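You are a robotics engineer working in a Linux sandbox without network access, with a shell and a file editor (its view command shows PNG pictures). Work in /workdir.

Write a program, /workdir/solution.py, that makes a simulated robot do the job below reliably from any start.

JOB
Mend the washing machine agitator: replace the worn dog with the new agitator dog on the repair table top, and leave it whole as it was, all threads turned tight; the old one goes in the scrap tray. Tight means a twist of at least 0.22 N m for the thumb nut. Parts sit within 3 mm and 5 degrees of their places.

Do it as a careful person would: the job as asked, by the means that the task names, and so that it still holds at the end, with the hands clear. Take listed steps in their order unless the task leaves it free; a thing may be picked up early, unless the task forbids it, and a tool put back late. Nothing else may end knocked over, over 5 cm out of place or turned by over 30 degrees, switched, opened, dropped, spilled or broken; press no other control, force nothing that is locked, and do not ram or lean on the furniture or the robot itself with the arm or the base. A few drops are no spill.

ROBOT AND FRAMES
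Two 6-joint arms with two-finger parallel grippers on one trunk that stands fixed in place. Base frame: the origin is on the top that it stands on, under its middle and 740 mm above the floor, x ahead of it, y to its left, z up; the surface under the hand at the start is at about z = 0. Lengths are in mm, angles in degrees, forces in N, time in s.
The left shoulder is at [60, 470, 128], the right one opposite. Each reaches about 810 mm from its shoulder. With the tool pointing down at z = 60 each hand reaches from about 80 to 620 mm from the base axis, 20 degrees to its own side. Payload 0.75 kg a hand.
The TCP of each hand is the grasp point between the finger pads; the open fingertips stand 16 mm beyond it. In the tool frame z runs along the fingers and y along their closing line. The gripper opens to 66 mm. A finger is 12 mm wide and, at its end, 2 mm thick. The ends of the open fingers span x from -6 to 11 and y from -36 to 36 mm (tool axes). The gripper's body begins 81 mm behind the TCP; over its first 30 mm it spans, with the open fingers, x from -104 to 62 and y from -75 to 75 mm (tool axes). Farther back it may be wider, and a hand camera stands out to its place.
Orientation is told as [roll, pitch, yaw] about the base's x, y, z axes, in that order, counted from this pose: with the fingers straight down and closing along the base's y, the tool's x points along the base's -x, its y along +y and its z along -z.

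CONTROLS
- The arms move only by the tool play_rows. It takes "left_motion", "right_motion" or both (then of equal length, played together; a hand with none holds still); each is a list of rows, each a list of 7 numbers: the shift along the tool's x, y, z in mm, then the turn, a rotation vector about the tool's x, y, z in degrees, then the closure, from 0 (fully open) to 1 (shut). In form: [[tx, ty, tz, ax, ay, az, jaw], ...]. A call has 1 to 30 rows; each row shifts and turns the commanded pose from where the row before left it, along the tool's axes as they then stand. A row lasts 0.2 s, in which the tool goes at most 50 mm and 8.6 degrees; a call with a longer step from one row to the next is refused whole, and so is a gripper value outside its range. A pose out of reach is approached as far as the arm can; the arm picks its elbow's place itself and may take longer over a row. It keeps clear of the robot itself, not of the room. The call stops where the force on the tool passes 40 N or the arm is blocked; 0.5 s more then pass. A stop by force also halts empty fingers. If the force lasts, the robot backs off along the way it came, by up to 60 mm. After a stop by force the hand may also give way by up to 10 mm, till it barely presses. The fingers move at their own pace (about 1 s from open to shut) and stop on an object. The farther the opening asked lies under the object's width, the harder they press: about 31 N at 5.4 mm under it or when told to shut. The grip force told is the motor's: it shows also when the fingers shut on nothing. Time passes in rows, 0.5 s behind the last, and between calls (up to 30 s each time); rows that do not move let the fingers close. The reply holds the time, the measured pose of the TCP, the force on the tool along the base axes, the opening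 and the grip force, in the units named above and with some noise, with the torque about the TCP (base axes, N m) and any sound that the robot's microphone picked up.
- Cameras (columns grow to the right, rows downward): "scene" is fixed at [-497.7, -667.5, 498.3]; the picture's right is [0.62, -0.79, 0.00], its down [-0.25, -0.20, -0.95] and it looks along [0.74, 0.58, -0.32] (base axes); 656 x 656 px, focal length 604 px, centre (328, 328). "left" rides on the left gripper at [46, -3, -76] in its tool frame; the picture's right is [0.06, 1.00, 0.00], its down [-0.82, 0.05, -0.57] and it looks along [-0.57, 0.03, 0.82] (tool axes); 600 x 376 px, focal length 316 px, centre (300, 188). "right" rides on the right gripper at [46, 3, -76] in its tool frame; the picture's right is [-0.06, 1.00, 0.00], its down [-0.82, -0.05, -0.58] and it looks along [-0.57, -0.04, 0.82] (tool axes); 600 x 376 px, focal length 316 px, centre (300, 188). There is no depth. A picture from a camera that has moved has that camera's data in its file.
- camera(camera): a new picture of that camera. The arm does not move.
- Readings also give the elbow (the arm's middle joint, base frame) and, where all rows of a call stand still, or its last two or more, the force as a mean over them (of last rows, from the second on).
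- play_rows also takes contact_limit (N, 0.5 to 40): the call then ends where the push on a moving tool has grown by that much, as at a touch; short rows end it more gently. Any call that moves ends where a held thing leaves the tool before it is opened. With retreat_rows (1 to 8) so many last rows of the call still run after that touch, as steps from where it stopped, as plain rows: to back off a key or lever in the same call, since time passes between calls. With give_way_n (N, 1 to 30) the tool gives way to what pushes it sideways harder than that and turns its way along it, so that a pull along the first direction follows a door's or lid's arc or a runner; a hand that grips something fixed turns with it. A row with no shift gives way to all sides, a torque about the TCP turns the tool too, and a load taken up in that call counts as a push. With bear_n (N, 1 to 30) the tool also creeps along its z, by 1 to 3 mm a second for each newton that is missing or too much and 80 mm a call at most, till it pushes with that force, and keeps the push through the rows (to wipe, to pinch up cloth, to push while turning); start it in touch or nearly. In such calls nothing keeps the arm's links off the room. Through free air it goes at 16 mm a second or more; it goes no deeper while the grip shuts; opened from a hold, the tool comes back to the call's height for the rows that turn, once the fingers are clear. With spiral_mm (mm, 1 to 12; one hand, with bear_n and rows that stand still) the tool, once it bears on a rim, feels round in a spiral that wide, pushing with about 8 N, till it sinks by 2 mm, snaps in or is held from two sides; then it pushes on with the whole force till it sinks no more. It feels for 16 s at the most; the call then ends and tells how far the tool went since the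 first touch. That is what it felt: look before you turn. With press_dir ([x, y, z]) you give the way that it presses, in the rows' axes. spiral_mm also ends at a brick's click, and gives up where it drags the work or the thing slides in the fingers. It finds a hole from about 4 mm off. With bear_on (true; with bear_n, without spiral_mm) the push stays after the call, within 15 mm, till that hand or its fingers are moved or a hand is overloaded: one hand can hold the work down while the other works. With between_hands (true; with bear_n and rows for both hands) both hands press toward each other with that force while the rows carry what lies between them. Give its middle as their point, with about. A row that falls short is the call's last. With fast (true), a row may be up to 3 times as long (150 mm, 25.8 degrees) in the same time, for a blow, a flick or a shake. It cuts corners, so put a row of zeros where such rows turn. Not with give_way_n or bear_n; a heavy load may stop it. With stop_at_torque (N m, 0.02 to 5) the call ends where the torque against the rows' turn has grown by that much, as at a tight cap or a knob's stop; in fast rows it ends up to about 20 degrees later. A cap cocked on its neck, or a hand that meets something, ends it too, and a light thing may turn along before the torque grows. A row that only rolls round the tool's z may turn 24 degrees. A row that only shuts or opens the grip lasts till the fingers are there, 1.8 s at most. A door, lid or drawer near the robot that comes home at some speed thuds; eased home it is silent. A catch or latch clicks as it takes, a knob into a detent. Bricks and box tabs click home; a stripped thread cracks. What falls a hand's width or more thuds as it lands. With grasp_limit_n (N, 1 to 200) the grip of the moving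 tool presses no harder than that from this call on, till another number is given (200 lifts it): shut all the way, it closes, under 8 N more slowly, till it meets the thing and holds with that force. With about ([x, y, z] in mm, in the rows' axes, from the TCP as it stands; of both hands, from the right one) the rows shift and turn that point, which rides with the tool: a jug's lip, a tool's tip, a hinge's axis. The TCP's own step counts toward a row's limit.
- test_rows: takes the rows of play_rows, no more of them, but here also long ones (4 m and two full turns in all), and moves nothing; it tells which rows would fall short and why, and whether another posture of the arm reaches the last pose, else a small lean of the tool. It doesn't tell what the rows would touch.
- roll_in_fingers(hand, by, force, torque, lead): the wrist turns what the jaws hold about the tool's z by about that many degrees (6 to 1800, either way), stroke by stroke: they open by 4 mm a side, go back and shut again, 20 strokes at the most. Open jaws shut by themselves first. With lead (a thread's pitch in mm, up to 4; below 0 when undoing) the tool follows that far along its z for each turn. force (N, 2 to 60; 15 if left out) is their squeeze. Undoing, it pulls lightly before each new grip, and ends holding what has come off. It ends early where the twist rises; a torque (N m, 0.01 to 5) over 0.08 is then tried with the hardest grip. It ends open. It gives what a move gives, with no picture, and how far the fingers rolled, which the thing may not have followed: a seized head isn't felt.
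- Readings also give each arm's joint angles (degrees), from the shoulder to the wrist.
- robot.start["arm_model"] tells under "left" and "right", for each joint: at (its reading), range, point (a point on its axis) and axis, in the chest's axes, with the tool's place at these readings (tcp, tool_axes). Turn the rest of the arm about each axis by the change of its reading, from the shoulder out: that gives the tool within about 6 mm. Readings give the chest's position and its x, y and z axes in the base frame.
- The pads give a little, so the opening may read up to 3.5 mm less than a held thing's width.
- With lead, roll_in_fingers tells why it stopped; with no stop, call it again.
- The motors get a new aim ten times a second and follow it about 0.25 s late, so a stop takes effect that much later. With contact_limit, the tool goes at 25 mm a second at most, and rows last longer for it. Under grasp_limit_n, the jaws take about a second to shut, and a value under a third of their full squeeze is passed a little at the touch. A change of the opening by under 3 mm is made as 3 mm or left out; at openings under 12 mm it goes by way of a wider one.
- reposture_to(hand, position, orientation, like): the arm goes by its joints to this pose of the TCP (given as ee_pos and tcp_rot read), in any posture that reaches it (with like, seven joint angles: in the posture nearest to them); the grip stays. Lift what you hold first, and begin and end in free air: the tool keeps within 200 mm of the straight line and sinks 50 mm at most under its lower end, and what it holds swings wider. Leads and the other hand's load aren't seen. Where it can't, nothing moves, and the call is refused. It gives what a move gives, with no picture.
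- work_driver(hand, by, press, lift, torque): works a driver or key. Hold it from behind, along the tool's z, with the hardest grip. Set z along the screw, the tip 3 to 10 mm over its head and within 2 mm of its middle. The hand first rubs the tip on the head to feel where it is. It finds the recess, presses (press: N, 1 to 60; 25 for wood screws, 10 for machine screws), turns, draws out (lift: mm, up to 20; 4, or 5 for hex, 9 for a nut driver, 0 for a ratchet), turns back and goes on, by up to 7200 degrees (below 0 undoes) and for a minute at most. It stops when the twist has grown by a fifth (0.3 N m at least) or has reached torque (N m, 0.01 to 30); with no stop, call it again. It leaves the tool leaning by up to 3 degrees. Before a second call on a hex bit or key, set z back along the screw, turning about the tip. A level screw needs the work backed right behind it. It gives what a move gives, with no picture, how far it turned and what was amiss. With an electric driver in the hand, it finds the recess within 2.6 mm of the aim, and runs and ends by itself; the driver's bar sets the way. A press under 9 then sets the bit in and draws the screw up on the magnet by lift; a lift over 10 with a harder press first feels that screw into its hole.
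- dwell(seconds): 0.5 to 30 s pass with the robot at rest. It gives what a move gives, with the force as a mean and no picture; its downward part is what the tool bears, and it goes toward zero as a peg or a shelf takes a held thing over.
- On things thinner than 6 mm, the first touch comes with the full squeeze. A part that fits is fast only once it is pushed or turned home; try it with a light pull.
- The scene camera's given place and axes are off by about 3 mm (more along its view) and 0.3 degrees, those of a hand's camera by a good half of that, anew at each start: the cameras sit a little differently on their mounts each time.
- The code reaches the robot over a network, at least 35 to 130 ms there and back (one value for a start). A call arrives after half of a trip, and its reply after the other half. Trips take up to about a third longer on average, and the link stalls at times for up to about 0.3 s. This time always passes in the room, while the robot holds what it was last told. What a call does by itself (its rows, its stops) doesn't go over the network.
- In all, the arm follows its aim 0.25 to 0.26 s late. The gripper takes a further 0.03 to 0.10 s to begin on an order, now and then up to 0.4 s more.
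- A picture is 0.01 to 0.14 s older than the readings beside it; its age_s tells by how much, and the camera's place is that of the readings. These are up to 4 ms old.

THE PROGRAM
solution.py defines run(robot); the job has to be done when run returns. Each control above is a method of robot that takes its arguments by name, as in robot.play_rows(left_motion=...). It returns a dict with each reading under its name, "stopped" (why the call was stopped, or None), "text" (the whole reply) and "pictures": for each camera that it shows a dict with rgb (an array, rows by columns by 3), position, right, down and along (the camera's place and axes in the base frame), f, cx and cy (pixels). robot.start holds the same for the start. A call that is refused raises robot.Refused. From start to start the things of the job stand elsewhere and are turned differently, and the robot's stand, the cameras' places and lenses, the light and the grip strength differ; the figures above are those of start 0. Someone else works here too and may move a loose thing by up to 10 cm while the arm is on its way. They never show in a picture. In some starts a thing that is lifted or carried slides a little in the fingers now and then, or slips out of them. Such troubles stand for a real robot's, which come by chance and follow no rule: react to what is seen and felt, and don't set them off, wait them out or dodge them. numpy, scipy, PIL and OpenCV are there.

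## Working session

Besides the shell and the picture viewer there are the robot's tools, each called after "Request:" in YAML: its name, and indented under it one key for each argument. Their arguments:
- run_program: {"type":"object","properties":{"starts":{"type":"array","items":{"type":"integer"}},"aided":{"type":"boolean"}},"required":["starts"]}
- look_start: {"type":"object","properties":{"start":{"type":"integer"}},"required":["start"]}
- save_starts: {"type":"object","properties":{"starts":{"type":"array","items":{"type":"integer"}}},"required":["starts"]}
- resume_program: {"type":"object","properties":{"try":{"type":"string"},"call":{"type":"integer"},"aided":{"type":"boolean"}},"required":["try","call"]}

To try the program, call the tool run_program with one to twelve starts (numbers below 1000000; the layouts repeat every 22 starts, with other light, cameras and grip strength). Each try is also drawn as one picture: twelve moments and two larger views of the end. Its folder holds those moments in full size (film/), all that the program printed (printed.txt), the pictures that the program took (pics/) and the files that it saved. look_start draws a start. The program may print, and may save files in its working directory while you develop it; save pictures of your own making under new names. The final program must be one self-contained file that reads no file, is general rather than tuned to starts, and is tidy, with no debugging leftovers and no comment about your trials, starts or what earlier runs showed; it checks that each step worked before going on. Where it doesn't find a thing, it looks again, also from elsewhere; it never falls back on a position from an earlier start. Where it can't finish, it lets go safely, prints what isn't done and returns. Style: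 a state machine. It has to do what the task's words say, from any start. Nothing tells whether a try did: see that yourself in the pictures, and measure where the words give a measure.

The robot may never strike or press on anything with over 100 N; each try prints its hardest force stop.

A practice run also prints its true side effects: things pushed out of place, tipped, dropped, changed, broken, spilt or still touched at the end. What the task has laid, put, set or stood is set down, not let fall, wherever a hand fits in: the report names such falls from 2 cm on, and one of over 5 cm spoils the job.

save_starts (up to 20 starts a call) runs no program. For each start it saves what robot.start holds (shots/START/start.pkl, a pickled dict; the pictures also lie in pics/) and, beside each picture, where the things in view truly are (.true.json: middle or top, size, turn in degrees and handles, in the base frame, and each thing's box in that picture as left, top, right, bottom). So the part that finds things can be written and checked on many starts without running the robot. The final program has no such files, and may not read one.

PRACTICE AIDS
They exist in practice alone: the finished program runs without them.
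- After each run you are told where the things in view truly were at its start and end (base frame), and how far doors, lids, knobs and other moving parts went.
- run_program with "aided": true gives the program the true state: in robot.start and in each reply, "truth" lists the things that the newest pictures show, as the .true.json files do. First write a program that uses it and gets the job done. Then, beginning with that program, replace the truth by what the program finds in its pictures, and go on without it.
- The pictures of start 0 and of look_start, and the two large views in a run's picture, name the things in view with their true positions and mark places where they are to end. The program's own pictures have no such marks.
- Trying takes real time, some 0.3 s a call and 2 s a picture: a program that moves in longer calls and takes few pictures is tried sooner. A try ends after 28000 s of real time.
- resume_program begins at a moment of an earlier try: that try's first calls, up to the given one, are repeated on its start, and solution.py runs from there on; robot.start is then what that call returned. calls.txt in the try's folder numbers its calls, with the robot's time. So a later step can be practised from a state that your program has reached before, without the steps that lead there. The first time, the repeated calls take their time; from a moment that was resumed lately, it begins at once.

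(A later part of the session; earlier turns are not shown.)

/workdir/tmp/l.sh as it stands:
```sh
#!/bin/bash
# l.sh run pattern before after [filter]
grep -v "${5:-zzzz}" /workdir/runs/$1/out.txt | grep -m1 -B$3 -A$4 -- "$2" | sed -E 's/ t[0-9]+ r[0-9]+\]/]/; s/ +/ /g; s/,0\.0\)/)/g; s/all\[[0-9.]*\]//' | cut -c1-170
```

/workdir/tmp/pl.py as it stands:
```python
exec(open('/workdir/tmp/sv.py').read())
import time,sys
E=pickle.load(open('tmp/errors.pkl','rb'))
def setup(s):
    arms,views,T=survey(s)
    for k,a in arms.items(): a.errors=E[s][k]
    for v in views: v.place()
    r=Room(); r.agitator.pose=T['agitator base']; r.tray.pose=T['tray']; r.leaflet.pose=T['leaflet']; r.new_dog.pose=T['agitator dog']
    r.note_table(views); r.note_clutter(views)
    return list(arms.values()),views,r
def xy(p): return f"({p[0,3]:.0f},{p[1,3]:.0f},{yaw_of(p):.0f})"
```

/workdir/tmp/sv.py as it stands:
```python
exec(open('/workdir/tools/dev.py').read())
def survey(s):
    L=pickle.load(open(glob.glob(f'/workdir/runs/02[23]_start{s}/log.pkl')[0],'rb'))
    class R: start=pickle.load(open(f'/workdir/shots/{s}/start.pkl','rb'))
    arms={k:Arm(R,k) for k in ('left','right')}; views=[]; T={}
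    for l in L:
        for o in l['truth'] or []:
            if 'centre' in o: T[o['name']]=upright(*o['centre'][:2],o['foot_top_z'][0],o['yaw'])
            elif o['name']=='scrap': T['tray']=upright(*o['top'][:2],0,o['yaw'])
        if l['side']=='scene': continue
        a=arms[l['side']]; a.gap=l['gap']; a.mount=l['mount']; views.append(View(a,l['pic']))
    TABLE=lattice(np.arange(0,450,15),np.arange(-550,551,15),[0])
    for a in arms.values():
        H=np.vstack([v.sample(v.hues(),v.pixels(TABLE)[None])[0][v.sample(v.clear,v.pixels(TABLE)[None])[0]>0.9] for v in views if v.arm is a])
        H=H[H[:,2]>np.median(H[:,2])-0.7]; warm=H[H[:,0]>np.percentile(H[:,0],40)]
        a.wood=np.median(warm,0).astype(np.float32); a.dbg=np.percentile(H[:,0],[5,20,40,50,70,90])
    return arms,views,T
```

```bash
cd /workdir; cat src/d_vision.py src/e_arm.py src/f_calibration.py
```

```text
# ---------------------------------------------------------------- finding shapes in pictures

class Fit(collections.namedtuple('Fit', 'pose edges colour information', defaults=(None, 0., -1., None))):
    """With the share of the edges that were found, the colours' agreement, and the information on the pose."""

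    @property
    def good(self):
        return self.edges > 0.4 and self.edges + self.colour > 0.6


def ramp(value, zero, one):
    return np.clip((value - zero) / (one - zero), 0, 1)


# How well a pixel suits each tone, from its warmth, redness and lightness beyond those of the table top.
TONES = {
    WOOD: lambda warm, red, light: ramp(warm, -0.26, -0.02) * ramp(warm, 0.45, 0.3) * ramp(red, 0.22, 0.14),
    PALE: lambda warm, red, light: ramp(warm, -0.02, -0.26) * ramp(warm, -0.65, -0.45) * ramp(light, -1.1, -0.7),
    SLATE: lambda warm, red, light: ramp(warm, -0.25, -0.4) * ramp(warm, -1.2, -0.9) * ramp(light, 0.1, -0.15),
    BLUE: lambda warm, red, light: ramp(warm, -0.45, -0.7),
    RED: lambda warm, red, light: ramp(red - 0.6 * warm, 0.1, 0.22) * ramp(red, 0.08, 0.2),
    YELLOW: lambda warm, red, light: ramp(warm - 2.5 * red, 0.25, 0.5) * ramp(warm, 0.1, 0.3),
    BROWN: lambda warm, red, light: ramp(red, -0.1, 0.16) * ramp(red, 0.6, 0.45) * ramp(light, -0.1, -0.35),
    STEEL: lambda warm, red, light: ramp(warm, -0.02, -0.26) * ramp(warm, -0.7, -0.5) + ramp(red, 0.15, 0.3)}


class View:
    """A picture from a hand's camera. Its pose follows the arm's calibration."""

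    def __init__(self, arm, picture):
        self.arm, self.rgb, self.gap = arm, picture['rgb'], arm.gap
        self.focal, self.centre = picture['f'], np.array([picture['cx'], picture['cy']]) - 0.5
        self.joints = posture(inv(arm.shoulder) @ camera_pose(picture) @ inv(arm.mount))
        self.place()
        self.inside = np.pad(np.ones(np.subtract(self.rgb.shape[:2], 8), np.float32), 4)
        covered = np.zeros(self.rgb.shape[:2], np.uint8)
        for side in (1, -1):
            corners = self.pixels((FINGER + [0, arm.gap / 2, 0]) * [1, side, 1], self.tool)
            cv2.fillConvexPoly(covered, cv2.convexHull(corners.astype(np.int32)), 1)
        self.clear = self.inside * (1 - cv2.dilate(covered, np.ones((7, 7))))

    def place(self):
        self.tool = self.arm.tool(self.joints)
        self.pose = self.tool @ self.arm.eye

    def pixels(self, points, pose=np.eye(4)):
        seen = carry(inv(self.pose) @ pose, points)
        return seen[..., :2] / np.maximum(seen[..., 2:], 1) * self.focal + self.centre

    @staticmethod
    def sample(image, pixels, method=cv2.INTER_LINEAR):
        pixels = np.clip(pixels, -9, 2000).astype(np.float32)
        return cv2.remap(image, pixels[..., 0], pixels[..., 1], method)

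    def eye(self, pose):
        return (inv(pose) @ self.pose)[:3, 3]

    def grain(self, shape, pose):
        """The length of a pixel at the shape."""
        return norm(self.eye(pose) - shape.skin[:, :3].mean(0)) / self.focal

    @functools.lru_cache(2)
    def hues(self):
        red, green, blue = np.moveaxis(np.log(cv2.GaussianBlur(self.rgb.astype(np.float32), (0, 0), 1) + 6), -1, 0)
        return np.stack([red - blue, red - green, green], -1)

    @functools.lru_cache(8)
    def tone(self, tone):
        """From -1 to 1, how well each pixel suits the tone; 0 where it is covered, or dark and dull."""
        warm, red, light = np.moveaxis(self.hues() - self.arm.wood, -1, 0)
        known = self.clear * np.maximum(ramp(light, -1.45, -1.05), ramp(abs(warm + 0.3), 0.35, 0.55))
        return (2 * np.minimum(TONES[tone](warm, red, light), 1) - 1) * known

    @functools.lru_cache(4)
    def slopes(self, blur):
        """The products of the picture's slopes across and down."""
        if blur:
            return cv2.GaussianBlur(self.slopes(0), (0, 0), blur)
        level = cv2.GaussianBlur(np.sqrt(self.rgb.astype(np.float32) + 4) * 16, (0, 0), 0.7)
        level = 0.55 * level + 0.45 * level.mean(2, keepdims=True)
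        across, down = (cv2.Scharr(level, -1, *order) / 32 for order in ((1, 0), (0, 1)))
        return np.stack([(across * across).mean(2), (across * down).mean(2), (down * down).mean(2)], -1)

    def contrast(self, pixels, normals, blur=0):
        """How steeply the picture changes along the normals, from 0 to 1."""
        method = cv2.INTER_LINEAR if blur else cv2.INTER_CUBIC
        xx, xy, yy = np.moveaxis(self.sample(self.slopes(blur), pixels, method), -1, 0)
        x, y = normals[..., 0], normals[..., 1]
        slope = np.sqrt(np.maximum(xx * x * x + 2 * xy * x * y + yy * y * y, 0))
        return slope / (slope + 4 * (1 + blur) ** 0.5)

    def open_to(self, points, pose, blockers):
        """Which of the points no other shape hides."""
        seen = np.ones(len(points), bool)
        for shape, place in blockers:
            seen &= ~shape.hides(carry(inv(place) @ pose, points), self.eye(place), -0.5)
        return seen

    def edges(self, shape, pose, blockers=(), covered_too=False):
        """The points of the edges in view, and the edges' normals in the picture."""
        eye = self.eye(pose)
        edges = shape.outline(eye)
        pixels = self.pixels(edges[:, :3], pose)
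        along = self.pixels(edges[:, :3] + edges[:, 3:], pose) - pixels
        seen = self.open_to(edges[:, :3], pose, blockers) & ~shape.hides(edges[:, :3], eye)
        between_fingers = abs(carry(inv(self.tool) @ pose, edges[:, :3])[:, 1]) < self.gap / 2 + 1.5
        seen &= covered_too | (self.sample(self.clear + self.inside, pixels[None])[0] > 1.9 - between_fingers)
        normals = along[:, ::-1] * [1, -1] / (norm(along, axis=1, keepdims=True) + 1e-9)
        return edges[seen, :3], normals[seen]

    def colour(self, shape, poses, like=None, blockers=()):
        """For each pose, from -1 to 1, how well the skin's colours agree; what cannot be seen counts 0.
        Only that skin counts which faces the camera at the pose like."""
        skin, total = shape.skin, np.zeros(len(poses))
        if like is not None:
            skin = skin[~shape.hides(skin[:, :3], self.eye(like)) & self.open_to(skin[:, :3], like, blockers)]
        tones, counts = np.unique(skin[:, 3], return_counts=True)
        for tone, share in zip(tones, counts ** 0.5 / sum(counts ** 0.5)):
            points = spread(skin[skin[:, 3] == tone, :3], 1 + int(120 * share))
            for first in range(0, len(poses), 4000):
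                part = slice(first, first + 4000)
                total[part] += share * self.sample(self.tone(tone), self.pixels(points, poses[part])).mean(1)
        return total

    def scores(self, shape, poses, like, blur, blockers=()):
        """For each pose, how well edges and colours agree with the picture."""
        points, normals = (spread(rows, 240) for rows in self.edges(shape, like, blockers, covered_too=True))
        score = 0.15 * self.colour(shape, poses, like, blockers)
        for first in range(0, len(poses) if len(points) else 0, 4000):
            part = slice(first, first + 4000)
            pixels = self.pixels(points, poses[part])
            clear = self.sample(self.clear, pixels)
            score[part] += ((self.contrast(pixels, normals, blur) - 0.2) * clear).sum(1) / np.sqrt(
                len(points) * np.maximum(clear.sum(1), 1))
        return score

    def search(self, shape, pose, steps, blur, blockers=(), yaws=(0,)):
        """The best of the poses that the turns about its own axis and the steps lead to; the least turn if in doubt."""
        starts = pose @ turn(2, yaws)
        scores = np.array([self.scores(shape, nudge(start, steps), start, blur, blockers) - abs(yaw) / 3000
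                           for start, yaw in zip(starts, yaws)])
        start, step = np.unravel_index(scores.argmax(), scores.shape)
        return nudge(starts[start], steps[step])

    def measure(self, pixels, normals, window):
        """How far along each normal the nearest clear edge lies, and its merit (0 where there is none)."""
        walk = span(window + 1, 0.5)
        profile = self.contrast(pixels[:, None] + normals[:, None] * walk[:, None], normals[:, None])
        before, here, after, walk = profile[:, :-2], profile[:, 1:-1], profile[:, 2:], walk[1:-1]
        merit = here * ((here >= before) & (here > after) & (here > 0.22)) * np.exp(-(walk / window) ** 2 / 2)
        peak = np.arange(len(pixels)), merit.argmax(1)
        bend = np.minimum(before - 2 * here + after, -1e-6)[peak]
        return walk[peak[1]] + np.clip((before - after)[peak] / bend / 4, -0.5, 0.5), merit[peak]

    def refine(self, shape, pose, expected, slack, blockers=(), windows=(3, 2.5, 2, 1.5, 1.5), axes=np.eye(4)):
        """Draws the edges onto the picture's. slack is how far, along and about the axes, the pose may lie from the
        expected one."""
        prior = np.kron(np.eye(2), axes[:3, :3]) / slack
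        prior = prior @ prior.T
        for window in windows:
            points, normals = self.edges(shape, pose, blockers)
            if len(points) < 25:
                return Fit()
            pixels = self.pixels(points, pose)
            miss, merit = self.measure(pixels, normals, window)
            rates = ((self.pixels(points, nudge(pose, np.eye(6) * 0.01)) - pixels) * normals).sum(2).T / 0.01
            step = np.zeros(6)
            for _ in range(4):
                trust = merit / (1 + ((miss - rates @ step) / (window / 3)) ** 2) * 400 / max(len(points), 100)
                information = rates.T @ (rates * trust[:, None])
                step = np.linalg.solve(information + prior, rates.T @ (trust * miss) - prior @ offset(pose, expected))
            pose = nudge(pose, step)
        found = np.mean((merit > 0) & (abs(miss - rates @ step) < 0.9))
        return Fit(pose, found, self.colour(shape, pose[None], pose, blockers)[0], information)

    def find(self, shape, pose, reach, twirl, blockers):
        """Fits an upright shape that stands within reach of the pose, turned by twirl at most. Seen from the side, it
        may also stand higher or lower than it should."""
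        grain, height, eye = self.grain(shape, pose), pose[2, 3], self.eye(pose)
        step, sideways = max(reach / 6, 2 * grain), ramp(eye[2] / norm(eye), 0.6, 0.4)
        steps = shifts(reach, step, 12 * sideways, step)
        pose = self.search(shape, pose, steps, step / grain / 2, blockers, span(twirl, 7.5))
        while step > 1.5 * grain:
            step, twirl = step / 2, min(twirl, 4)
            pose = self.search(shape, pose, shifts(3 * step, step, 2, 2), step / grain / 2, blockers, span(twirl, 2))
        expected = shift(z=height - pose[2, 3]) @ pose
        return self.refine(shape, pose, expected, (10, 10, 1 + 5 * sideways, 0.2, 0.2, 0.1 + twirl), blockers)

    def shows(self, points, blockers):
        """Which of the points lie in the picture, with nothing in front of them."""
        return self.open_to(points, shift(), blockers) & (self.sample(self.clear, self.pixels(points)[None])[0] > 0.9)
# ---------------------------------------------------------------- one arm

SAG = np.array([0, -0.145, -0.12, -0.85, -0.1, 0])  # degrees for each N m that the motors give way
FLEX = np.array([0, 0, 0, -0.3, -0.28, -3.0])  # degrees for each N m that the links bend beyond the readings
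FRICTION, FRICTION_BY_LOAD = np.array([0.3, 0.02, 0.4, 0.12, 0.07, 0.29]), np.array([0, 0.088, 0, 0, 0, 0])
LOWEST, HIGHEST = np.array([-60, -60, 22, -100, 15, -172]), np.array([75, 68, 165, 100, 123, 172])
FINGER = np.array([(6.5, 0, 17), (-5, 0, 17), (6.5, 2.5, 17), (-17, 0, -55), (25, 25, -56), (-17, 60, -55),
                   (22, 60, -58)])
FINGER_BALLS = np.array([(0, 0, 10, 6), (0, 3, -8, 12), (0, 7, -30, 20), (0, 12, -55, 27)])
HAND_BALLS = np.array([(0, -55, -85, 27), (0, 0, -85, 27), (0, 55, -85, 27), (52, 0, -84, 26), (-80, 0, -115, 32),
                       (-45, 0, -120, 28), (0, 0, -140, 40), (0, 0, -200, 50)])
WIDEST = 66.
LIGHT_PULL = 10.  # N, as read: more than the joints' friction, too little to lift the agitator


def camera_pose(picture):
    pose = shift(*picture['position'])
    axes = np.transpose([picture[axis] for axis in ('right', 'down', 'along')])
    pose[:3, :3] = Rotation.from_matrix(axes).as_matrix()
    return pose


class Arm:
    """Moves the true tool, as far as the calibration knows it, in spite of soft joints and friction."""

    def __init__(self, robot, side):
        self.robot, self.side, self.sign = robot, side, 1 if side == 'left' else -1
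        self.shoulder = shift(60, 470 * self.sign, 128)
        self.errors = np.zeros(12)  # of the six joints' zeros, and of the camera's seat
        self.load = self.hold = None  # the thing in the fingers, and its pose in the tool's frame
        self.closure = 0.
        self.wood = None  # the hues of the table top in this hand's camera
        self.heard = []  # the sounds that this arm's moves have made
        self.note(robot.start)
        self.resume()
        self.mount = inv(self.shoulder @ links(self.joints)[2]) @ camera_pose(robot.start['pictures'][side])

    def note(self, reply):
        roll, pitch, yaw = reply[self.side + '_tcp_rot']
        reading = upright(*reply[self.side + '_ee_pos'], yaw) @ turn(1, pitch) @ turn(0, roll) @ DOWN
        self.joints = posture(inv(self.shoulder) @ reading)
        self.gap, self.lift = reply[self.side + '_finger_gap'], reply[self.side + '_force'][2]
        self.torque = reply[self.side + '_torque'][2]
        self.heard += re.findall(r'heard: (\w+)', reply['text'])

    def resume(self):
        """Takes the command up again from where the arm stands."""
        self.command = links(self.joints + SAG * weight(self.joints))[2]
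        self.trim, self.bias = np.zeros(6), np.zeros(6)

    def tool(self, joints):
        return self.shoulder @ links(joints + self.errors[:6] + FLEX * weight(joints))[2]

    @property
    def pose(self):
        return self.tool(self.joints)

    @property
    def eye(self):
        return twist(self.errors[6:]) @ self.mount

    def solve(self, pose):
        joints = posture(inv(self.shoulder) @ pose) - self.errors[:6]
        return joints - FLEX * weight(joints)

    def leeway(self, joints):
        """How far the joints are from their nearest limit; below 0 where the arm cannot go."""
        inward = joints * [-self.sign, 1, 1, 1, 1, 1]
        return np.nan_to_num(np.minimum(inward - LOWEST, HIGHEST - inward).min(-1), nan=-99)

    def send(self, commands, **options):
        """Plays the commanded poses; tells whether a stop that was asked for ended them."""
        poses, stop = [self.command], None
        for command in commands:
            step = untwist(inv(poses[-1]) @ command)
            count = int(max(norm(step[:3]) / 48, norm(step[3:]) / (8.2 if norm(step[3:5]) > 1e-5 else 23))) + 1
            poses += list(poses[-1] @ twist(np.linspace(0, 1, count + 1)[1:, None] * step))
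        for first in range(0, len(poses) - 1, 30):
            leg = np.array(poses[first:first + 31])
            rows = [[*step.round(4).tolist(), self.closure] for step in untwist(inv(leg[:-1]) @ leg[1:])]
            reply = self.robot.play_rows(**{self.side + '_motion': rows}, **options)
            self.command = leg[-1]
            self.note(reply)
            stop = reply['stopped'] or ('out of reach' if 'out of reach' in reply['text'] else None)
            if stop:
                self.resume()
                break
        if self.load and self.gap < self.load.width - 6:
            raise Lost(self.load, 'has left the fingers')
        if stop and not options:
            raise Blocked(f'the {self.side} arm was stopped: {stop}')
        return bool(stop)

    def follow(self, path, touching=False):
        """Runs through the postures, leading each joint by its friction. In free air it learns from the miss."""
        last, way, ways = self.joints, np.zeros(6), []
        for joints in path:
            moved = abs(joints - last) > 0.03
            way, last = np.where(moved, np.sign(joints - last), way), np.where(moved, joints, last)
            ways.append(way)
        torques, sweep = weight(path), abs(path[-1] - self.joints)
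        self.trim = self.bias + (self.trim - self.bias) * np.exp(-sweep / 1.5)
        rest = path + SAG * torques + self.trim
        commands = rest + np.array(ways) * (FRICTION + FRICTION_BY_LOAD * abs(torques))
        if touching:
            self.send(links(commands)[2])
            return
        self.send(links(np.vstack([commands, commands[-1], commands[-1], rest[-1]]))[2])
        self.trim = self.trim - np.clip(self.joints - path[-1], -2, 2) * np.where(way != 0, 0.8, 0.5)
        self.bias = self.bias + (self.trim - self.bias) * 0.3 * (sweep > 1)

    def line(self, start, goal, step=25.):
        move, spin = goal[:3, 3] - start[:3, 3], untwist(inv(start) @ goal) * [0, 0, 0, 1, 1, 1]
        count = int(max(norm(move) / step, norm(spin) / 6)) + 1
        share = np.arange(1, count + 1)[:, None] / count
        return self.solve(shift(*(move * share).T) @ start @ twist(spin * share))

    def arc(self, start, goal):
        """The postures of a move by the joints."""
        ends = self.solve(np.array([start, goal]))
        if np.isnan(ends).any():
            return ends
        fine = np.linspace(*ends, 30)
        tools = self.tool(fine)
        steps = untwist(inv(tools[:-1]) @ tools[1:])
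        count = int(29 * max(norm(steps[:, :3], axis=1).max() / 35, norm(steps[:, 3:], axis=1).max() / 7)) + 1
        return np.linspace(*ends, count + 1)[1:]

    def go(self, goal, step=25., touching=False):
        path = self.line(self.pose, goal, step)
        if self.leeway(path).min() < min(-1., self.leeway(self.joints) - 0.5):
            raise Blocked(f'the {self.side} arm cannot reach far enough')
        self.follow(path, touching)

    def rise(self, height, step=25.):
        self.go(shift(z=height) @ self.pose, step)

    def settle(self, goal, within=0.8, tries=5):
        """Creeps onto the goal, with as few joints as will do."""
        scale = np.array([within, within, 1, 0.6, 0.6, 0.7])
        for _ in range(tries):
            miss = offset(self.pose, goal) / scale
            if max(norm(miss[:2]), *abs(miss)) < 1:
                return
            rates = np.array([offset(tool, goal) / scale - miss for tool in self.tool(self.joints + np.eye(6) / 10)]).T
            for used in ([3, 4], [3, 4, 5], [1, 3, 4], [2, 3, 4], [0, 3, 4, 5], [1, 2, 3, 4], range(6)):
                change = np.zeros(6)
                change[used] = -np.linalg.lstsq(rates[:, used], miss, rcond=None)[0]
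                if abs(miss + rates @ change).max() < 0.8:
                    break
            self.follow((self.joints + change / 10)[None])

    def lower(self, goal, step):
        """Goes straight down to the goal, step by step till something bears; tells how far above it that was."""
        drop = self.pose[2, 3] - goal[2, 3]
        for height in np.linspace(drop, 0, int(abs(drop) / step) + 2)[1:]:
            self.follow(self.solve(shift(z=height) @ goal)[None], touching=True)
            before, drop = drop, self.pose[2, 3] - goal[2, 3]
            lagging = drop - height > 2.8 and before - drop < 0.3 * step
            if self.lift > (6 if lagging else 16):
                break
        return drop

    def pull(self, force):
        """Pulls up step by step, with that force at most; tells whether the hand came along with nothing heavy
        hanging on it, and else goes back."""
        start = self.pose
        for height in range(3, 22, 3):
            self.follow(self.solve(shift(z=height) @ start)[None], touching=True)
            if self.lift < -force:
                break
            if self.lift > -LIGHT_PULL and self.pose[2, 3] > start[2, 3] + 5:
                return True
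        self.go(start, 2, touching=True)
        return False

    def relax(self):
        self.follow(self.joints[None], touching=True)

    def spin(self, angle, advance=0., step=20., **options):
        """Turns the tool about its own axis, clockwise from above, and moves it on like a screw."""
        share = np.linspace(0, 1, int(abs(angle) / step) + 2)[1:]
        return self.send(self.command @ shift(z=advance * share) @ turn(2, angle * share), **options)

    def grip(self, gap):
        self.closure = float(np.clip(1 - gap / WIDEST, 0, 1))
        if gap:
            self.load = None
        self.send(self.command[None])

    def balls(self, joints, gap, load=None):
        """The middles and radii of balls that cover the forearm, the hand and its load."""
        elbow, _, tool = (self.shoulder @ link for link in links(joints + self.errors[:6]))
        fingers = [(FINGER_BALLS + [0, gap / 2, 0, 0]) * [1, side, 1, 1] for side in (1, -1)]
        hand = np.vstack([*fingers, HAND_BALLS])
        if load:
            hand = np.vstack([hand, np.c_[carry(self.hold, load.hull), np.zeros(len(load.hull))]])
        middles = np.concatenate([carry(tool, hand[:, :3]), carry(elbow, lattice([0], [0], [0, 80, 160, 240]))], -2)
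        return middles, np.r_[hand[:, 3], np.full(4, 42)]

    def look(self):
        return View(self, self.robot.camera(camera=self.side)['pictures'][self.side])
# ---------------------------------------------------------------- calibration

Sighting = collections.namedtuple('Sighting', 'arm joints seen stand weight')
LIKELY_ERRORS = np.array([1, 1, 1, 3, 1.5, 2.5, 1.5, 1.5, 3, 0.2, 0.2, 0.2])


class Calibration:
    """Learns the errors of joints and cameras from pictures of the agitator, which stands upright on the table."""

    def __init__(self, arms):
        self.arms = arms
        self.stands, self.sightings = [], []

    def add(self, view, shape):
        """Takes in a picture of the shape at its latest stand; tells whether it showed the shape well."""
        view.place()
        stand, slack = self.stands[-1], (80, 80, 40, 5, 5, 1)
        if len(view.edges(shape, stand)[0]) < 250:
            return False
        far = stand
        for across, up, tilts, blur in ((span(80, 10), span(25, 25), span(6, 6), 5),
                                        (span(14, 7), span(24, 12), span(6, 3), 3),
                                        (span(6, 3), span(10, 5), span(3, 1.5), 1.5)):
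            steps = lattice(across, across, up, tilts, tilts, [0])
            steps[:, :3] += np.cross([0, 0, 150], np.radians(steps[:, 3:]))
            far = view.search(shape, far, steps, blur)
        near = view.search(shape, stand, shifts(6, 1.5, 6, 2), 1)
        fit = max((view.refine(shape, guess, stand, slack, windows=(5, 4, 3, 3, 2, 1.5, 1.5))
                   for guess in (far, near)), key=lambda fit: fit.edges)
        if fit.edges < 0.58 or not fit.good:
            return False
        blur = 0.3 + 0.4 * view.grain(shape, stand)
        doubt = inv(fit.information[:5, :5] + np.eye(5) / 900) * 4 + np.diag([blur, blur, blur, 0.15, 0.15]) ** 2
        self.sightings.append(Sighting(view.arm, view.joints, inv(view.pose) @ fit.pose, len(self.stands) - 1,
                                       np.linalg.cholesky(inv(doubt)).T))
        self.solve()
        return True

    def misses(self, unknowns):
        stands, misses = unknowns[24:].reshape(-1, 2), []
        for arm, errors in zip(self.arms, unknowns[:24].reshape(2, 12)):
            arm.errors = errors
            misses.append(errors / LIKELY_ERRORS)
            own = [sighting[1:] for sighting in self.sightings if sighting.arm is arm]
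            if own:
                joints, seen, stand, weights = map(np.array, zip(*own))
                poses = arm.tool(joints) @ arm.eye @ seen
                miss = np.c_[poses[:, :2, 3] - stands[stand], poses[:, 2, 3], np.degrees(poses[:, 1::-1, 2]) * [-1, 1]]
                misses.append((weights @ miss[..., None]).ravel())
        return np.concatenate(misses)

    def solve(self):
        unknowns = np.concatenate([arm.errors for arm in self.arms] + [stand[:2, 3] for stand in self.stands])
        for loss in ('soft_l1', 'cauchy'):
            unknowns = least_squares(self.misses, unknowns, loss=loss, f_scale=2.5, max_nfev=25).x
        self.misses(unknowns)
        self.stands = [upright(*place) for place in unknowns[24:].reshape(-1, 2)]
```

```bash
cd /workdir; cat tools/hooks.py; for d in runs/033_*; do echo "== $d"; grep -E "gauge +new dog|While trying|mended|Not done" $d/out.txt | sed -E 's/ +/ /g' | cut -c1-170; done
```

```text
import resource, pickle, time, os, traceback, sys
np.set_printoptions(precision=2, suppress=True, linewidth=200)
_S = dict(calls=0, t=0., truth={}, pics=0, depth=0, t0=time.time(), views=[], fit=None)
_out = open('out.txt', 'w'); os.makedirs('fits', exist_ok=True)
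NAMES = {'agitator': 'agitator base', 'new dog': 'agitator dog', 'cup': 'softener cup', 'nut': 'thumb nut', 'retainer': 'retainer plate', 'sleeve': 'auger sleeve', 'scrap tray': 'scrap tray', 'leaflet': 'leaflet'}
def log(*a): print(f"[{_S['calls']} t{_S['t']:.0f} r{time.time()-_S['t0']:.0f}]" + ' ' * _S['depth'], *a, file=_out, flush=True)
def P(p): return 'None' if p is None else f"({p[0,3]:.1f},{p[1,3]:.1f},{p[2,3]:.1f}|{yaw_of(p):.1f},{min(tilt_of(p),180-tilt_of(p)):.1f})"
def true_of(name):
    for k, o in _S['truth'].items():
        if 'centre' in o and (k == NAMES.get(name) or (name == 'worn dog' and 'worn' in k)): return f"T({o['centre'][0]:.0f},{o['centre'][1]:.0f},{o['foot_top_z'][0]:.0f}|{o['yaw']:.0f},{o['tilt']})"
    return ''
class Proxy:
    def __init__(s, r): s.r, s.start, s.Refused = r, r.start, r.Refused
    def __getattr__(s, n):
        def f(**k):
            r = getattr(s.r, n)(**k); _S['calls'] += 1; _S['t'] = r.get('t', _S['t'])
            if n == 'camera': _S['truth'] = {o['name']: o for o in r.get('truth') or []}; _S['pic'] = r['pictures'][k['camera']]
            for line in r['text'].split('\n'):
                if 'heard' in line or 'stopped' in line or 'reach' in line: log('>>', line[:200])
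            return r
        return f
def wrap(cls, name, after=None):
    f = getattr(cls, name)
    def g(self, *a, **k):
        d = ' '.join(getattr(x, 'name', None) or getattr(x, 'side', None) or (P(x) if np.shape(x) == (4, 4) else f'{x:.1f}' if isinstance(x, (int, float)) else '') for x in a if not isinstance(x, (list, tuple)))
        if not after: log(name, d)
        _S['depth'] += 1
        try: r = f(self, *a, **k)
        finally: _S['depth'] -= 1
        if after: log(name, d, '->', after(self, r, *a))
        return r
    setattr(cls, name, g)
def overlay(tag):
    if not _S['fit']: return ''
    v, shape, fit, blockers = _S['fit']; _S['fit'] = None; n = f"{v.number:03d}_{tag.replace(' ', '')}"
    im = cv2.resize(v.rgb, None, fx=2, fy=2, interpolation=cv2.INTER_CUBIC)
    if fit.pose is not None:
        for p in v.pixels(v.edges(shape, fit.pose, blockers)[0], fit.pose): cv2.circle(im, tuple(int(x) for x in np.round(((p + .5) * 2 - .5) * 16)), 12, (255, 0, 255), -1, cv2.LINE_AA, 4)
    im = np.ascontiguousarray(im[::-1, ::-1, ::-1]); cv2.putText(im, n, (6, 30), 0, 1, (0, 255, 0), 2); cv2.imwrite(f'fits/{n}.jpg', im)
    return f'#{v.number} e{fit.edges:.2f} c{fit.colour:.2f} all{_S.pop("all", "")}'
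_refine = View.refine
def refine(self, shape, pose, expected, slack, blockers=(), *a, **k):
    fit = _refine(self, shape, pose, expected, slack, blockers, *a, **k); b = _S['fit']
    _S.setdefault('all', []).append(round(float(fit.edges), 2))
    if not b or b[0] is not self or fit.edges + fit.colour / 4 > b[2].edges + b[2].colour / 4: _S['fit'] = (self, shape, fit, blockers)
    return fit
View.refine = refine
_look = Arm.look
def look(self):
    v = _look(self); v.number = len(_S['views']); pic = dict(_S['pic']); pic['rgb'] = cv2.imencode('.png', pic['rgb'])[1]
    _S['views'].append(dict(side=self.side, pic=pic, gap=self.gap, errors=self.errors.copy(), mount=self.mount, wood=self.wood, truth=_S['truth'], load=self.load and self.load.name, hold=self.hold, call=_S['calls'],
                            things={t.name: t.pose for t in JOB.room.standing()}, parts={p.name: p.seat for p in JOB.agitator.parts}))
    return v
Arm.look = look
wrap(Scout, 'sight', lambda s, r, v, t, *a: f"{r} {P(t.pose)} {true_of(t.name)} {overlay(t.name)}")
wrap(Scout, 'gauge', lambda s, r, v, t: f"{r if r is None else round(r, 2)} seat {t.seat[2,3]:.1f} {true_of(t.name)} {overlay('gauge' + t.name)}")
_behold = Scout.behold
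def behold(self, arm):
    before = arm.hold
    try: return _behold(self, arm)
    finally: log('behold', arm.load.name, 'change', offset(arm.hold, before), 'hold', arm.hold[:3, 3], P(arm.pose @ arm.hold), true_of(arm.load.name), overlay('held' + arm.load.name))
Scout.behold = behold
wrap(Calibration, 'add', lambda s, r, v, sh: f"{r} {v.arm.side} {P(s.stands[-1])} {true_of('agitator')} {overlay('cal')} " + (str(v.arm.errors[:9]) if r else ''))
wrap(Scout, 'fly', lambda s, r, a, g: f"miss {offset(a.pose, g)[:3]} q {a.joints.round()}")
wrap(Arm, 'lower', lambda s, r, *a: f"{r:.1f} at {P(s.pose)} F {s.lift}")
wrap(Arm, 'settle', lambda s, r, g, *a: f"{offset(s.pose, g)}")
wrap(Arm, 'grip', lambda s, r, *a: f"{s.gap} {P(s.pose)}")
wrap(Fitter, 'turn_nut', lambda s, r, a, *k: f"{r} j6 {a.joints[5]:.0f} tq {a.torque} F {a.lift} {P(a.pose)} seat {s.room.nut.seat[2,3]:.1f}")
wrap(Fitter, 'press_cup', lambda s, r, a: f"F {a.lift} {P(a.pose @ a.hold)}")
wrap(Arm, 'pull', lambda s, r, *a: f"{r} F {s.lift} {P(s.pose)}")
wrap(Room, 'workplace', lambda s, r, *a: f"{r[0].side} {P(r[1])} " + ' '.join(k + P(v) for k, v in r[2].items()))
for _n in ('calibrate', 'survey', 'slide_out', 'take_off', 'unscrew', 'scrap_dog', 'put_on', 'screw_on', 'press_on', 'recover', 'withdraw'): wrap(Job, _n)
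for _n in ('slide', 'insert', 'set_down', 'approach', 'lift', 'release'): wrap(Fitter, _n)
wrap(Scout, 'locate'); wrap(Scout, 'mounted')
wrap(Fitter, 'tighten_nut', lambda s, r, a: f'{r} j6 {a.joints[5]:.0f} tq {a.torque} F {a.lift}')
_print = print
def print(*a, **k):
    if 'file' not in k: log('!!', *a)
    _print(*a, **k)
def things(job):
    r = job.room
    return {t.name: t for t in (r.agitator, r.tray, r.leaflet, r.cup, r.nut, r.retainer, r.sleeve, r.worn_dog, r.new_dog)}
def snapshot(job):
    d = dict(state=job.state.name, arms=[{k: (v and v.name if k == 'load' else v) for k, v in vars(a).items() if k != 'robot'} for a in job.arms],
             things={n: {k: v for k, v in vars(t).items() if k in ('pose', 'seat') or (k == 'seated_holds' and n == 'new dog')} for n, t in things(job).items()},
             parts=[p.name for p in job.agitator.parts], clutter=job.room.clutter, stands=job.calibration.stands,
             sightings=[(s.arm.side, *s[1:]) for s in job.calibration.sightings], worker=job.worker and job.worker.side,
             home=job.home, workplace=job.workplace, berths=job.berths, start={k: {a: b for a, b in v.items() if a != 'rgb'} for k, v in _S['start'].items()})
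    pickle.dump(d, open(f"snap_{_S['calls']}_{job.state.name}.pkl", 'wb'))
def restore(robot, run, call):
    import glob
    d = pickle.load(open(glob.glob(f'/workdir/runs/{run}/snap_{call}_*.pkl')[0], 'rb'))
    robot.start = dict(robot.start, pictures=d['start']); job = Job(robot); T = things(job); A = {a.side: a for a in job.arms}
    for a, v in zip(job.arms, d['arms']): vars(a).update(v); a.load = T.get(v['load'])
    for n, v in d['things'].items(): vars(T[n]).update(v)
    job.agitator.parts[:] = [T[n] for n in d['parts']]; job.room.clutter = d['clutter']; job.calibration.stands = d['stands']
    job.calibration.sightings = [Sighting(A[s[0]], *s[1:]) for s in d['sightings']]
    job.worker, job.home, job.workplace, job.berths, job.state = A.get(d['worker']), d['home'], d['workplace'], d['berths'], State[d['state']]
    _S['calls'] = call
    return job
RESUME = None; STOP = None
class Halt(BaseException): pass
def run(robot):
    global JOB
    try:
        robot = Proxy(robot)
        JOB = restore(robot, *RESUME) if RESUME else Job(robot); _S['start'] = robot.start['pictures']
        def entered(action):
            def f():
                log('STATE', JOB.state.name, f'cpu {time.process_time():.0f}', 'mem', resource.getrusage(0).ru_maxrss // 1024); snapshot(JOB)
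                if JOB.state.name == STOP: raise Halt
                action()
            return f
        JOB.machine = {k: (entered(a), n) for k, (a, n) in JOB.machine.items()}
        JOB.run()
    except Halt: pass
    except Exception: log(traceback.format_exc()); _print(traceback.format_exc()[-600:])
    finally: log('end', f'cpu {time.process_time():.0f}', 'mem', resource.getrusage(0).ru_maxrss // 1024); pickle.dump(_S['views'], open('views.pkl', 'wb'))
== runs/033_start0
[466 t732 r1269] gauge new dog -> 0.0 seat 112.0 T(198,-246,112|166,0) #84 e0.90 c0.93 all[0.9]
[590 t881 r1477] !! While trying to screw the nut tight: the nut is not where it was.
[810 t1211 r2123] !! The agitator is mended.
== runs/033_start1
[73 t175 r343] !! While trying to take off the cup: the cup has left the fingers.
[444 t666 r1198] gauge new dog -> 0.0 seat 112.0 T(176,225,112|179,0) #83 e0.72 c0.86 all[0.72]
[516 t746 r1325] !! While trying to put on the retainer: the retainer stops the open fingers.
[789 t1118 r2070] !! The agitator is mended.
== runs/033_start14
[428 t612 r1067] gauge new dog -> 0.0 seat 112.0 T(179,229,112|144,0) #79 e0.86 c0.96 all[0.86]
[695 t959 r1692] !! While trying to press on the cup: the cup is not where it was.
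[771 t1072 r1865] !! The agitator is mended.
== runs/033_start15
[297 t487 r931] !! While trying to take off the sleeve: there is no clear way for the right arm.
[298 t489 r934] !! While trying to take off the sleeve: there is no clear way for the right arm.
[299 t491 r936] !! While trying to take off the sleeve: there is no clear way for the right arm.
[438 t673 r1148] gauge new dog -> 0.0 seat 112.0 T(209,-120,112|155,0) #80 e0.71 c0.93 all[0.71]
[762 t1111 r1944] !! The agitator is mended.
== runs/033_start18
[314 t485 r1030] !! While trying to put the worn dog in the scrap tray: the worn dog was missed by the fingers.
[335 t511 r1060] !! While trying to put the worn dog in the scrap tray: the worn dog was missed by the fingers.
[357 t539 r1091] !! While trying to put the worn dog in the scrap tray: the worn dog was missed by the fingers.
[449 t655 r1237] !! While trying to set in the new dog: no hand can bring the new dog to its place.
[459 t672 r1262] !! While trying to set in the new dog: no hand can bring the new dog to its place.
[468 t684 r1279] !! While trying to set in the new dog: no hand can bring the new dog to its place.
[477 t696 r1296] !! While trying to set in the new dog: no hand can bring the new dog to its place.
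[485 t707 r1312] !! While trying to set in the new dog: no hand can bring the new dog to its place.
[493 t718 r1328] !! While trying to set in the new dog: no hand can bring the new dog to its place.
[495 t723 r1334] !! Not done: set in the new dog; put on the sleeve; put on the retainer; screw the nut tight; press on the cup; slide the agitator back.
== runs/033_start19
[413 t620 r1093] gauge new dog -> 0.0 seat 112.0 T(205,-154,112|175,0) #79 e0.92 c0.91 all[0.92]
[731 t1035 r1866] !! The agitator is mended.
== runs/033_start2
[278 t443 r878] !! While trying to take off the sleeve: the sleeve has left the fingers.
[402 t602 r1064] gauge new dog -> 0.0 seat 112.0 T(155,-261,112|-179,0) #78 e0.82 c0.96 all[0.82]
[693 t983 r1770] !! While trying to slide the agitator back: no hand can slide the agitator.
[697 t988 r1775] !! While trying to slide the agitator back: no hand can slide the agitator.
[700 t991 r1779] !! While trying to slide the agitator back: no hand can slide the agitator.
[703 t993 r1783] !! While trying to slide the agitator back: no hand can slide the agitator.
[705 t995 r1785] !! While trying to slide the agitator back: no hand can slide the agitator.
[707 t997 r1789] !! While trying to slide the agitator back: no hand can slide the agitator.
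[708 t1002 r1793] !! Not done: slide the agitator back.
== runs/033_start20
[371 t554 r1056] gauge new dog -> 0.0 seat 112.0 T(168,253,112|161,0) #74 e0.71 c0.87 all[0.71]
[681 t955 r1786] !! The agitator is mended.
== runs/033_start34
[432 t629 r1129] gauge new dog -> 0.0 seat 112.0 T(249,97,112|163,0) #79 e0.74 c0.90 all[0.74]
[781 t1070 r1946] !! The agitator is mended.
== runs/033_start35
[379 t599 r1062] gauge new dog -> 0.0 seat 112.0 T(141,-256,112|154,0) #74 e0.92 c0.89 all[0.92]
[683 t1020 r1875] !! The agitator is mended.
== runs/033_start4
[375 t553 r991] !! While trying to put the worn dog in the scrap tray: the worn dog is not where it was.
[474 t664 r1137] gauge new dog -> 0.0 seat 112.0 T(164,-205,112|145,0) #92 e0.88 c0.94 all[0.88]
[797 t1076 r1904] !! The agitator is mended.
== runs/033_start43
[418 t622 r1101] gauge new dog -> 0.0 seat 112.0 T(176,-149,112|-176,0) #80 e0.91 c0.97 all[0.91]
[728 t1040 r1866] !! The agitator is mended.
```

```bash
cd /workdir; cat tmp/ld.py tmp/t8.py tmp/t5.py tmp/lay.py; python3 tmp/lay.py | head -30; ls runs/033_start2
```

```text
exec(open('/workdir/tools/dev.py').read())
class FakeArm(Arm):
    def __init__(s, d):
        s.side=d['side']; s.sign=1 if s.side=='left' else -1; s.shoulder=shift(60,470*s.sign,128)
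        s.errors=d['errors']; s.mount=d['mount']; s.wood=d['wood']; s.gap=d['gap']; s.load=None; s.hold=d['hold']
_V={}
def views_of(run):
    if run not in _V: _V[run]=pickle.load(open(f'/workdir/runs/{run}/views.pkl','rb'))
    return _V[run]
def view_of(run,n,like=None):
    V=views_of(run); d=dict(V[n])
    if like is not None:
        o=[x for x in V[:like+1 or None] if x['side']==d['side']][-1]; d['errors']=o['errors']; d['wood']=o['wood']
    pic=dict(d['pic']); pic['rgb']=cv2.imdecode(pic['rgb'],1)
    v=View(FakeArm(d),pic); v.d=d; v.number=n
    return v
exec(open('/workdir/tmp/ld.py').read())
import re,time
def room_of(v):
    R=Room(); T={t.name:t for t in (R.cup,R.nut,R.retainer,R.sleeve,R.worn_dog,R.new_dog,R.agitator,R.tray,R.leaflet)}
    for k,p in v.d['things'].items(): T[k].pose=p
    R.agitator.parts=[T[k] for k in v.d['parts']]
    for k,s in v.d['parts'].items(): T[k].seat=s
    v.arm.load=T.get(v.d['load']); S=Scout.__new__(Scout); S.room=R; S.agitator=R.agitator
    return S,R,T
if __name__=='__main__':
  for f in sorted(glob.glob('/workdir/runs/029_*/out.txt')+glob.glob('/workdir/runs/030_*/out.txt')):
    run=f.split('/')[-2]; L=open(f).read().split('\n'); out=[]
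    for k,l in enumerate(L):
        m=re.search(r'gauge +(\w+ dog) -> (\S+) .*(T\(.*\)) #(\d+)',l)
        if not m: continue
        v=view_of(run,int(m[4])); S,R,T=room_of(v); A=R.agitator; part=T[m[1]]
        x,y,z,w=map(float,re.search(r'-> True \(([^,]*),([^,]*),([^|]*)\|([^,]*)',L[k-1]).groups()); A.pose=upright(x,y,z,w)
        if part not in A.parts: A.parts.append(part)
        res=''
        for P,sh in ((part,part.shape),):
            place,bl=A.pose@part.seat,[(A.without(part),A.pose)]
            for nm,pl in (('seat',place),('rim',shift(z=-5)@place)):
                pose=v.search(sh,pl,shifts(1.5,.5),.5,bl,span(3,3)); fit=v.refine(sh,pose,pose,(1,1,.3,.5,.5,2),bl)
                res+=f' {nm} e{fit.edges:.2f} c{fit.colour:.2f} {(inv(pl)@fit.pose)[:3,3] if fit.pose is not None else ""}'
        print(run[4:],m[4],m[1],m[3],'old',m[2],res)
    _V.clear()
exec(open('/workdir/tmp/pl.py').read())
import resource
for s in map(int,sys.argv[1:]):
    arms,views,r=setup(s); t=time.time()
    try:
        a,p,b=r.workplace(arms)
        m=r.plan(arms,r.cup,b['cup'][None]); h=r.hauling(arms,r.nut,p)
        print(s,a.side,xy(r.agitator.pose),'->',xy(p),{k[:3]:xy(v) for k,v in b.items()},'cup by',m.arm.side,round(m.effort,1),round(180-tilt_of(inv(m.hold))),'haul',h.arm.side,round(h.effort,1),round(180-tilt_of(inv(h.hold))),f'{time.time()-t:.0f}s',resource.getrusage(0).ru_maxrss//1024,flush=True)
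    except Failure as e: print(s,'FAIL',e,flush=True)
import json,glob,numpy as np
for s in range(22):
    T={}
    for f in glob.glob(f'/workdir/shots/{s}/pics/*.true.json'):
        d=json.load(open(f)); d=d if isinstance(d,list) else d.get('things',d)
        for o in d: T[o['name']]=o
    def p(k):
        o=T.get(k)
        if not o: return '   -   '
        c=o.get('centre') or o.get('top'); return f"({c[0]:.0f},{c[1]:.0f}|{o.get('yaw',0):.0f})"
    print(s,*[k[:9]+p(k) for k in ('agitator base','agitator dog','scrap','leaflet','washer parts box')],[k for k in T if k not in ('agitator base','agitator dog','scrap','leaflet','washer parts box','softener cup','retainer plate','thrust ring','auger sleeve')])
print(T['washer parts box'] if 'washer parts box' in T else '')
0 agitator (199,-99|-104) agitator (39,-170|13) scrap(191,164|-56) leaflet(507,-301|-91) washer pa(530,420|-78) []
1 agitator (142,231|-90) agitator    -    scrap(253,484|-64) leaflet(411,-129|-75) washer pa   -    ['scrap tray']
2 agitator (86,-255|-90) agitator (237,-472|92) scrap(129,3|-93) leaflet(395,-541|-80) washer pa(480,320|-78) []
3 agitator (103,222|-113) agitator (271,-76|-169) scrap(260,537|-111) leaflet(420,-197|-97) washer pa   -    ['scrap tray']
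4 agitator (131,-230|-128) agitator    -    scrap(146,127|-123) leaflet(441,-528|-92) washer pa(530,320|-78) []
5 agitator (107,-213|-58) agitator (270,-486|-122) scrap(204,95|-87) leaflet(440,-599|-90) washer pa(530,320|-78) []
6 agitator (249,17|-87) agitator (158,-273|50) scrap(371,261|-129) leaflet(409,-355|-90) washer pa   -    ['scrap tray']
7 agitator (203,244|-55) agitator (212,-98|154) scrap(270,486|-80) leaflet(429,-154|-98) washer pa   -    ['scrap tray']
8 agitator (166,186|-106) agitator (140,11|71) scrap(364,425|-63) leaflet   -    washer pa   -    ['scrap tray']
9 agitator (197,-115|-95) agitator (200,-362|-146) scrap(212,225|-107) leaflet(443,-407|-87) washer pa(530,420|-78) ['scrap tray']
10 agitator (204,224|-54) agitator (171,-53|-124) scrap(279,531|-90) leaflet   -    washer pa   -    ['scrap tray']
11 agitator (77,231|-143) agitator (217,-67|102) scrap(239,477|-87) leaflet(472,-136|-73) washer pa   -    ['scrap tray']
12 agitator (195,7|-106) agitator (235,-280|149) scrap(313,289|-83) leaflet(448,-371|-91) washer pa   -    ['scrap tray']
13 agitator (131,-220|-118) agitator (240,-414|-165) scrap(251,28|-64) leaflet(412,-406|-85) washer pa(530,320|-78) []
14 agitator (91,212|-125) agitator (161,-62|-134) scrap(229,458|-96) leaflet(362,-219|-104) washer pa   -    ['scrap tray']
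15 agitator (216,-103|-117) agitator (240,-401|45) scrap(166,227|-113) leaflet(390,-488|-95) washer pa(530,420|-78) ['scrap tray']
16 agitator (150,235|-68) agitator (176,-31|168) scrap(288,500|-128) leaflet(392,-224|-75) washer pa   -    ['scrap tray']
17 agitator (83,201|-91) agitator (178,-128|33) scrap(226,537|-78) leaflet(416,-114|-75) washer pa   -    ['scrap tray']
18 agitator (211,-142|-57) agitator (19,-205|105) scrap(299,141|-84) leaflet(525,-411|-87) washer pa(530,420|-78) []
19 agitator (194,-45|-94) agitator (209,-341|10) scrap(154,279|-119) leaflet(482,-334|-102) washer pa(530,420|-78) ['scrap tray']
20 agitator (152,211|-109) agitator (279,-5|-3) scrap(264,472|-110) leaflet(446,10|-80) washer pa   -    ['scrap tray']
21 agitator (36,-238|-86) agitator (224,-323|-166) scrap(230,105|-101) leaflet(435,-354|-88) washer pa(480,370|-78) []
{'name': 'washer parts box', 'centre': [480.0, 370.0, 40.0], 'size': [100.0, 50.0, 80.0], 'yaw': -78.0, 'tilt': 0, 'foot_top_z': [0.0, 80.0], 'box': [187, 130, 281, 197]}
calls.txt
film
film.png
fits
out.txt
pics
printed.txt
snap_0_CALIBRATE.pkl
snap_119_NUT_OFF.pkl
snap_223_RETAINER_OFF.pkl
snap_259_SLEEVE_OFF.pkl
snap_281_DOG_OUT.pkl
snap_281_SLEEVE_OFF.pkl
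snap_359_DOG_IN.pkl
snap_402_SLEEVE_ON.pkl
snap_459_RETAINER_ON.pkl
snap_46_SURVEY.pkl
snap_509_NUT_ON.pkl
snap_54_CUP_OFF.pkl
snap_648_CUP_ON.pkl
snap_693_SLIDE_BACK.pkl
snap_697_SLIDE_BACK.pkl
snap_700_SLIDE_BACK.pkl
snap_703_SLIDE_BACK.pkl
snap_705_SLIDE_BACK.pkl
snap_707_SLIDE_BACK.pkl
snap_87_SLIDE_OUT.pkl
solution.py
views.pkl
```

```bash
cd /workdir; tmp/l.sh 033_start2 "STATE SLIDE_BACK" 12 14; grep -m1 workplace runs/033_start2/out.txt; cat tmp/pl.py; cat tools/dev.py
```

```text
[673] insert right cup 9.0
[675] fly right (177.0,-271.8,295.2|89.9,0.5) -> miss [ 2.06 -0.42 -1.9 ] q [ 59. -23. 101. 3. 101. -29.]
[676] behold cup change [ 0.08 -0.01 -0.07 -0.03 0.02 0. ] hold [ 0.18 -0.98 73.08] (180.0,-271.9,220.2|-0.2,0.1) T(182,-269,218|-94,0) #112 e0.85 c0.63 
[678] behold cup change [-0. -0. -0.01 0.02 0. -0. ] hold [ 0.18 -0.98 73.08] (177.6,-271.8,183.1|-0.1,0.4) T(180,-269,181|-94,0) #113 e0.88 c0.63 
[679] settle (176.9,-271.7,257.6|89.9,0.5) 0.5 6.0 -> [ 0.3 0.21 0.8 0.47 -0.32 0.1 ]
[687] lower (176.9,-271.7,225.6|89.9,0.5) 3.5 -> 11.0 at (176.2,-271.8,236.5|90.0,1.4) F 12.5
[689] >> heard: snap
[689] press_cup right -> F 15.2 (178.4,-268.9,162.8|0.1,2.1)
[689] release right
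[691] grip 54.0 -> 53.8 (176.0,-271.3,235.9|90.2,2.5)
[693] sight agitator (177.8,-271.3,-0.5|-179.4) 14.0 1.0 -> True (177.7,-271.9,0.7|-179.4) T(180,-268,0|-91,0) #114 e0.96 c0.37 
[693] gauge cup -> 0.25 seat 161.0 T(180,-268,161|-94,0) #114 e0.95 c0.74 
[693] STATE SLIDE_BACK cpu 41 mem 275
[693] slide cup (82.5,-258.9,0.0|-0.0)
[693] approach cup 
[693] !! While trying to slide the agitator back: no hand can slide the agitator.
[693] recover 
[694] grip 44.3 -> 44.2 (260.8,468.9,361.1|-0.1,0.1)
[695] grip 65.8 -> 65.6 (175.2,-271.8,295.0|90.3,2.7)
[695] locate agitator
[696] fly right (203.3,-310.3,344.4|120.0) -> miss [-0.35 0.34 -1.84] q [ 48. -23. 91. 2. 111. -70.]
[697] sight agitator (177.7,-271.9,0.7|-179.4) 67.0 -> True (177.5,-272.5,0.0|-179.4) T(180,-268,0|-91,0) #115 e0.73 c0.72 
[697] STATE SLIDE_BACK cpu 41 mem 275
[697] slide cup (82.5,-258.9,0.0|-0.0)
[697] approach cup 
[697] !! While trying to slide the agitator back: no hand can slide the agitator.
[697] recover 
[54 t131 r253]  workplace  -> right (182.2,-258.2,0.0|-0.0,0.0) sleeve(415.0,-225.0,0.0|-0.0,0.0) retainer(290.0,-50.0,0.0|-0.0,0.0) nut(190.0,-600.0,0.0|-120.0,0.0) cup(440.0,-50.0,0.0|-120.0,0.0)
exec(open('/workdir/tmp/sv.py').read())
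import time,sys
E=pickle.load(open('tmp/errors.pkl','rb'))
def setup(s):
    arms,views,T=survey(s)
    for k,a in arms.items(): a.errors=E[s][k]
    for v in views: v.place()
    r=Room(); r.agitator.pose=T['agitator base']; r.tray.pose=T['tray']; r.leaflet.pose=T['leaflet']; r.new_dog.pose=T['agitator dog']
    r.note_table(views); r.note_clutter(views)
    return list(arms.values()),views,r
def xy(p): return f"({p[0,3]:.0f},{p[1,3]:.0f},{yaw_of(p):.0f})"
import glob, pickle, json, os
for _f in sorted(glob.glob('/workdir/src/[a-z]_*.py')): exec(compile(open(_f).read(), _f, 'exec'))
np.set_printoptions(precision=2, suppress=True, linewidth=170)
def write(path, im): cv2.imwrite(path, np.ascontiguousarray(im[..., ::-1]))
def grid(ims, cols):
    ims = list(ims); h = max(i.shape[0] for i in ims); w = max(i.shape[1] for i in ims)
    ims = [np.pad(i, ((0, h-i.shape[0]), (0, w-i.shape[1]), (0, 0))) for i in ims]
    while len(ims) % cols: ims.append(ims[0]*0)
    return np.vstack([np.hstack(ims[i:i+cols]) for i in range(0, len(ims), cols)])
def dots(rgb, items, sc=3, box=None, text='', gamma=1., size=14):
    im = cv2.resize((255*(rgb/255.)**gamma).astype('uint8'), None, fx=sc, fy=sc, interpolation=cv2.INTER_CUBIC)
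    for uv, col in items:
        for p in uv:
            if np.abs(p).max() < 3000: cv2.circle(im, tuple(int(v) for v in np.round(((p+0.5)*sc-0.5)*16)), size, col, -1, cv2.LINE_AA, 4)
    if box is not None:
        b = np.clip(np.array(box)*sc, 0, None).astype(int); im = im[b[1]:b[3], b[0]:b[2]]
    if rgb.shape[0] == 376: im = im[::-1, ::-1]
    im = np.ascontiguousarray(im); cv2.putText(im, text, (4, 16), 0, 0.5, (255, 0, 255), 1)
    return im
def oldlog(run):
    D = pickle.load(open(f'/workdir/runs/{run}/log.pkl', 'rb')); out = []
    if isinstance(D, list): return [dict(l, run=run) for l in D if l['cam'] != 'scene']
    last = None
    for l in D['log']:
        if l['kind'] != 'pic': last = l['r']; continue
        r = l.get('r') if l.get('r') and l['side']+'_ee_pos' in l['r'] else last
        side = l['side']; a = r[side+'_tcp_rot']
        T = shift(*r[side+'_ee_pos'])@turn(2, a[2])@turn(1, a[1])@turn(0, a[0])@DOWN
        pic = l.get('pic') or l['r']['pictures'][side]
        if pic['rgb'].shape[0] != 376: continue
        out.append(dict(side=side, tag=l.get('tag', ''), q=posture(inv(shift(60, 470 if side == 'left' else -470, 128))@T), gap=r[side+'_finger_gap'], pic=pic, truth=l.get('truth') or l['r'].get('truth'), run=run))
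    return out
```

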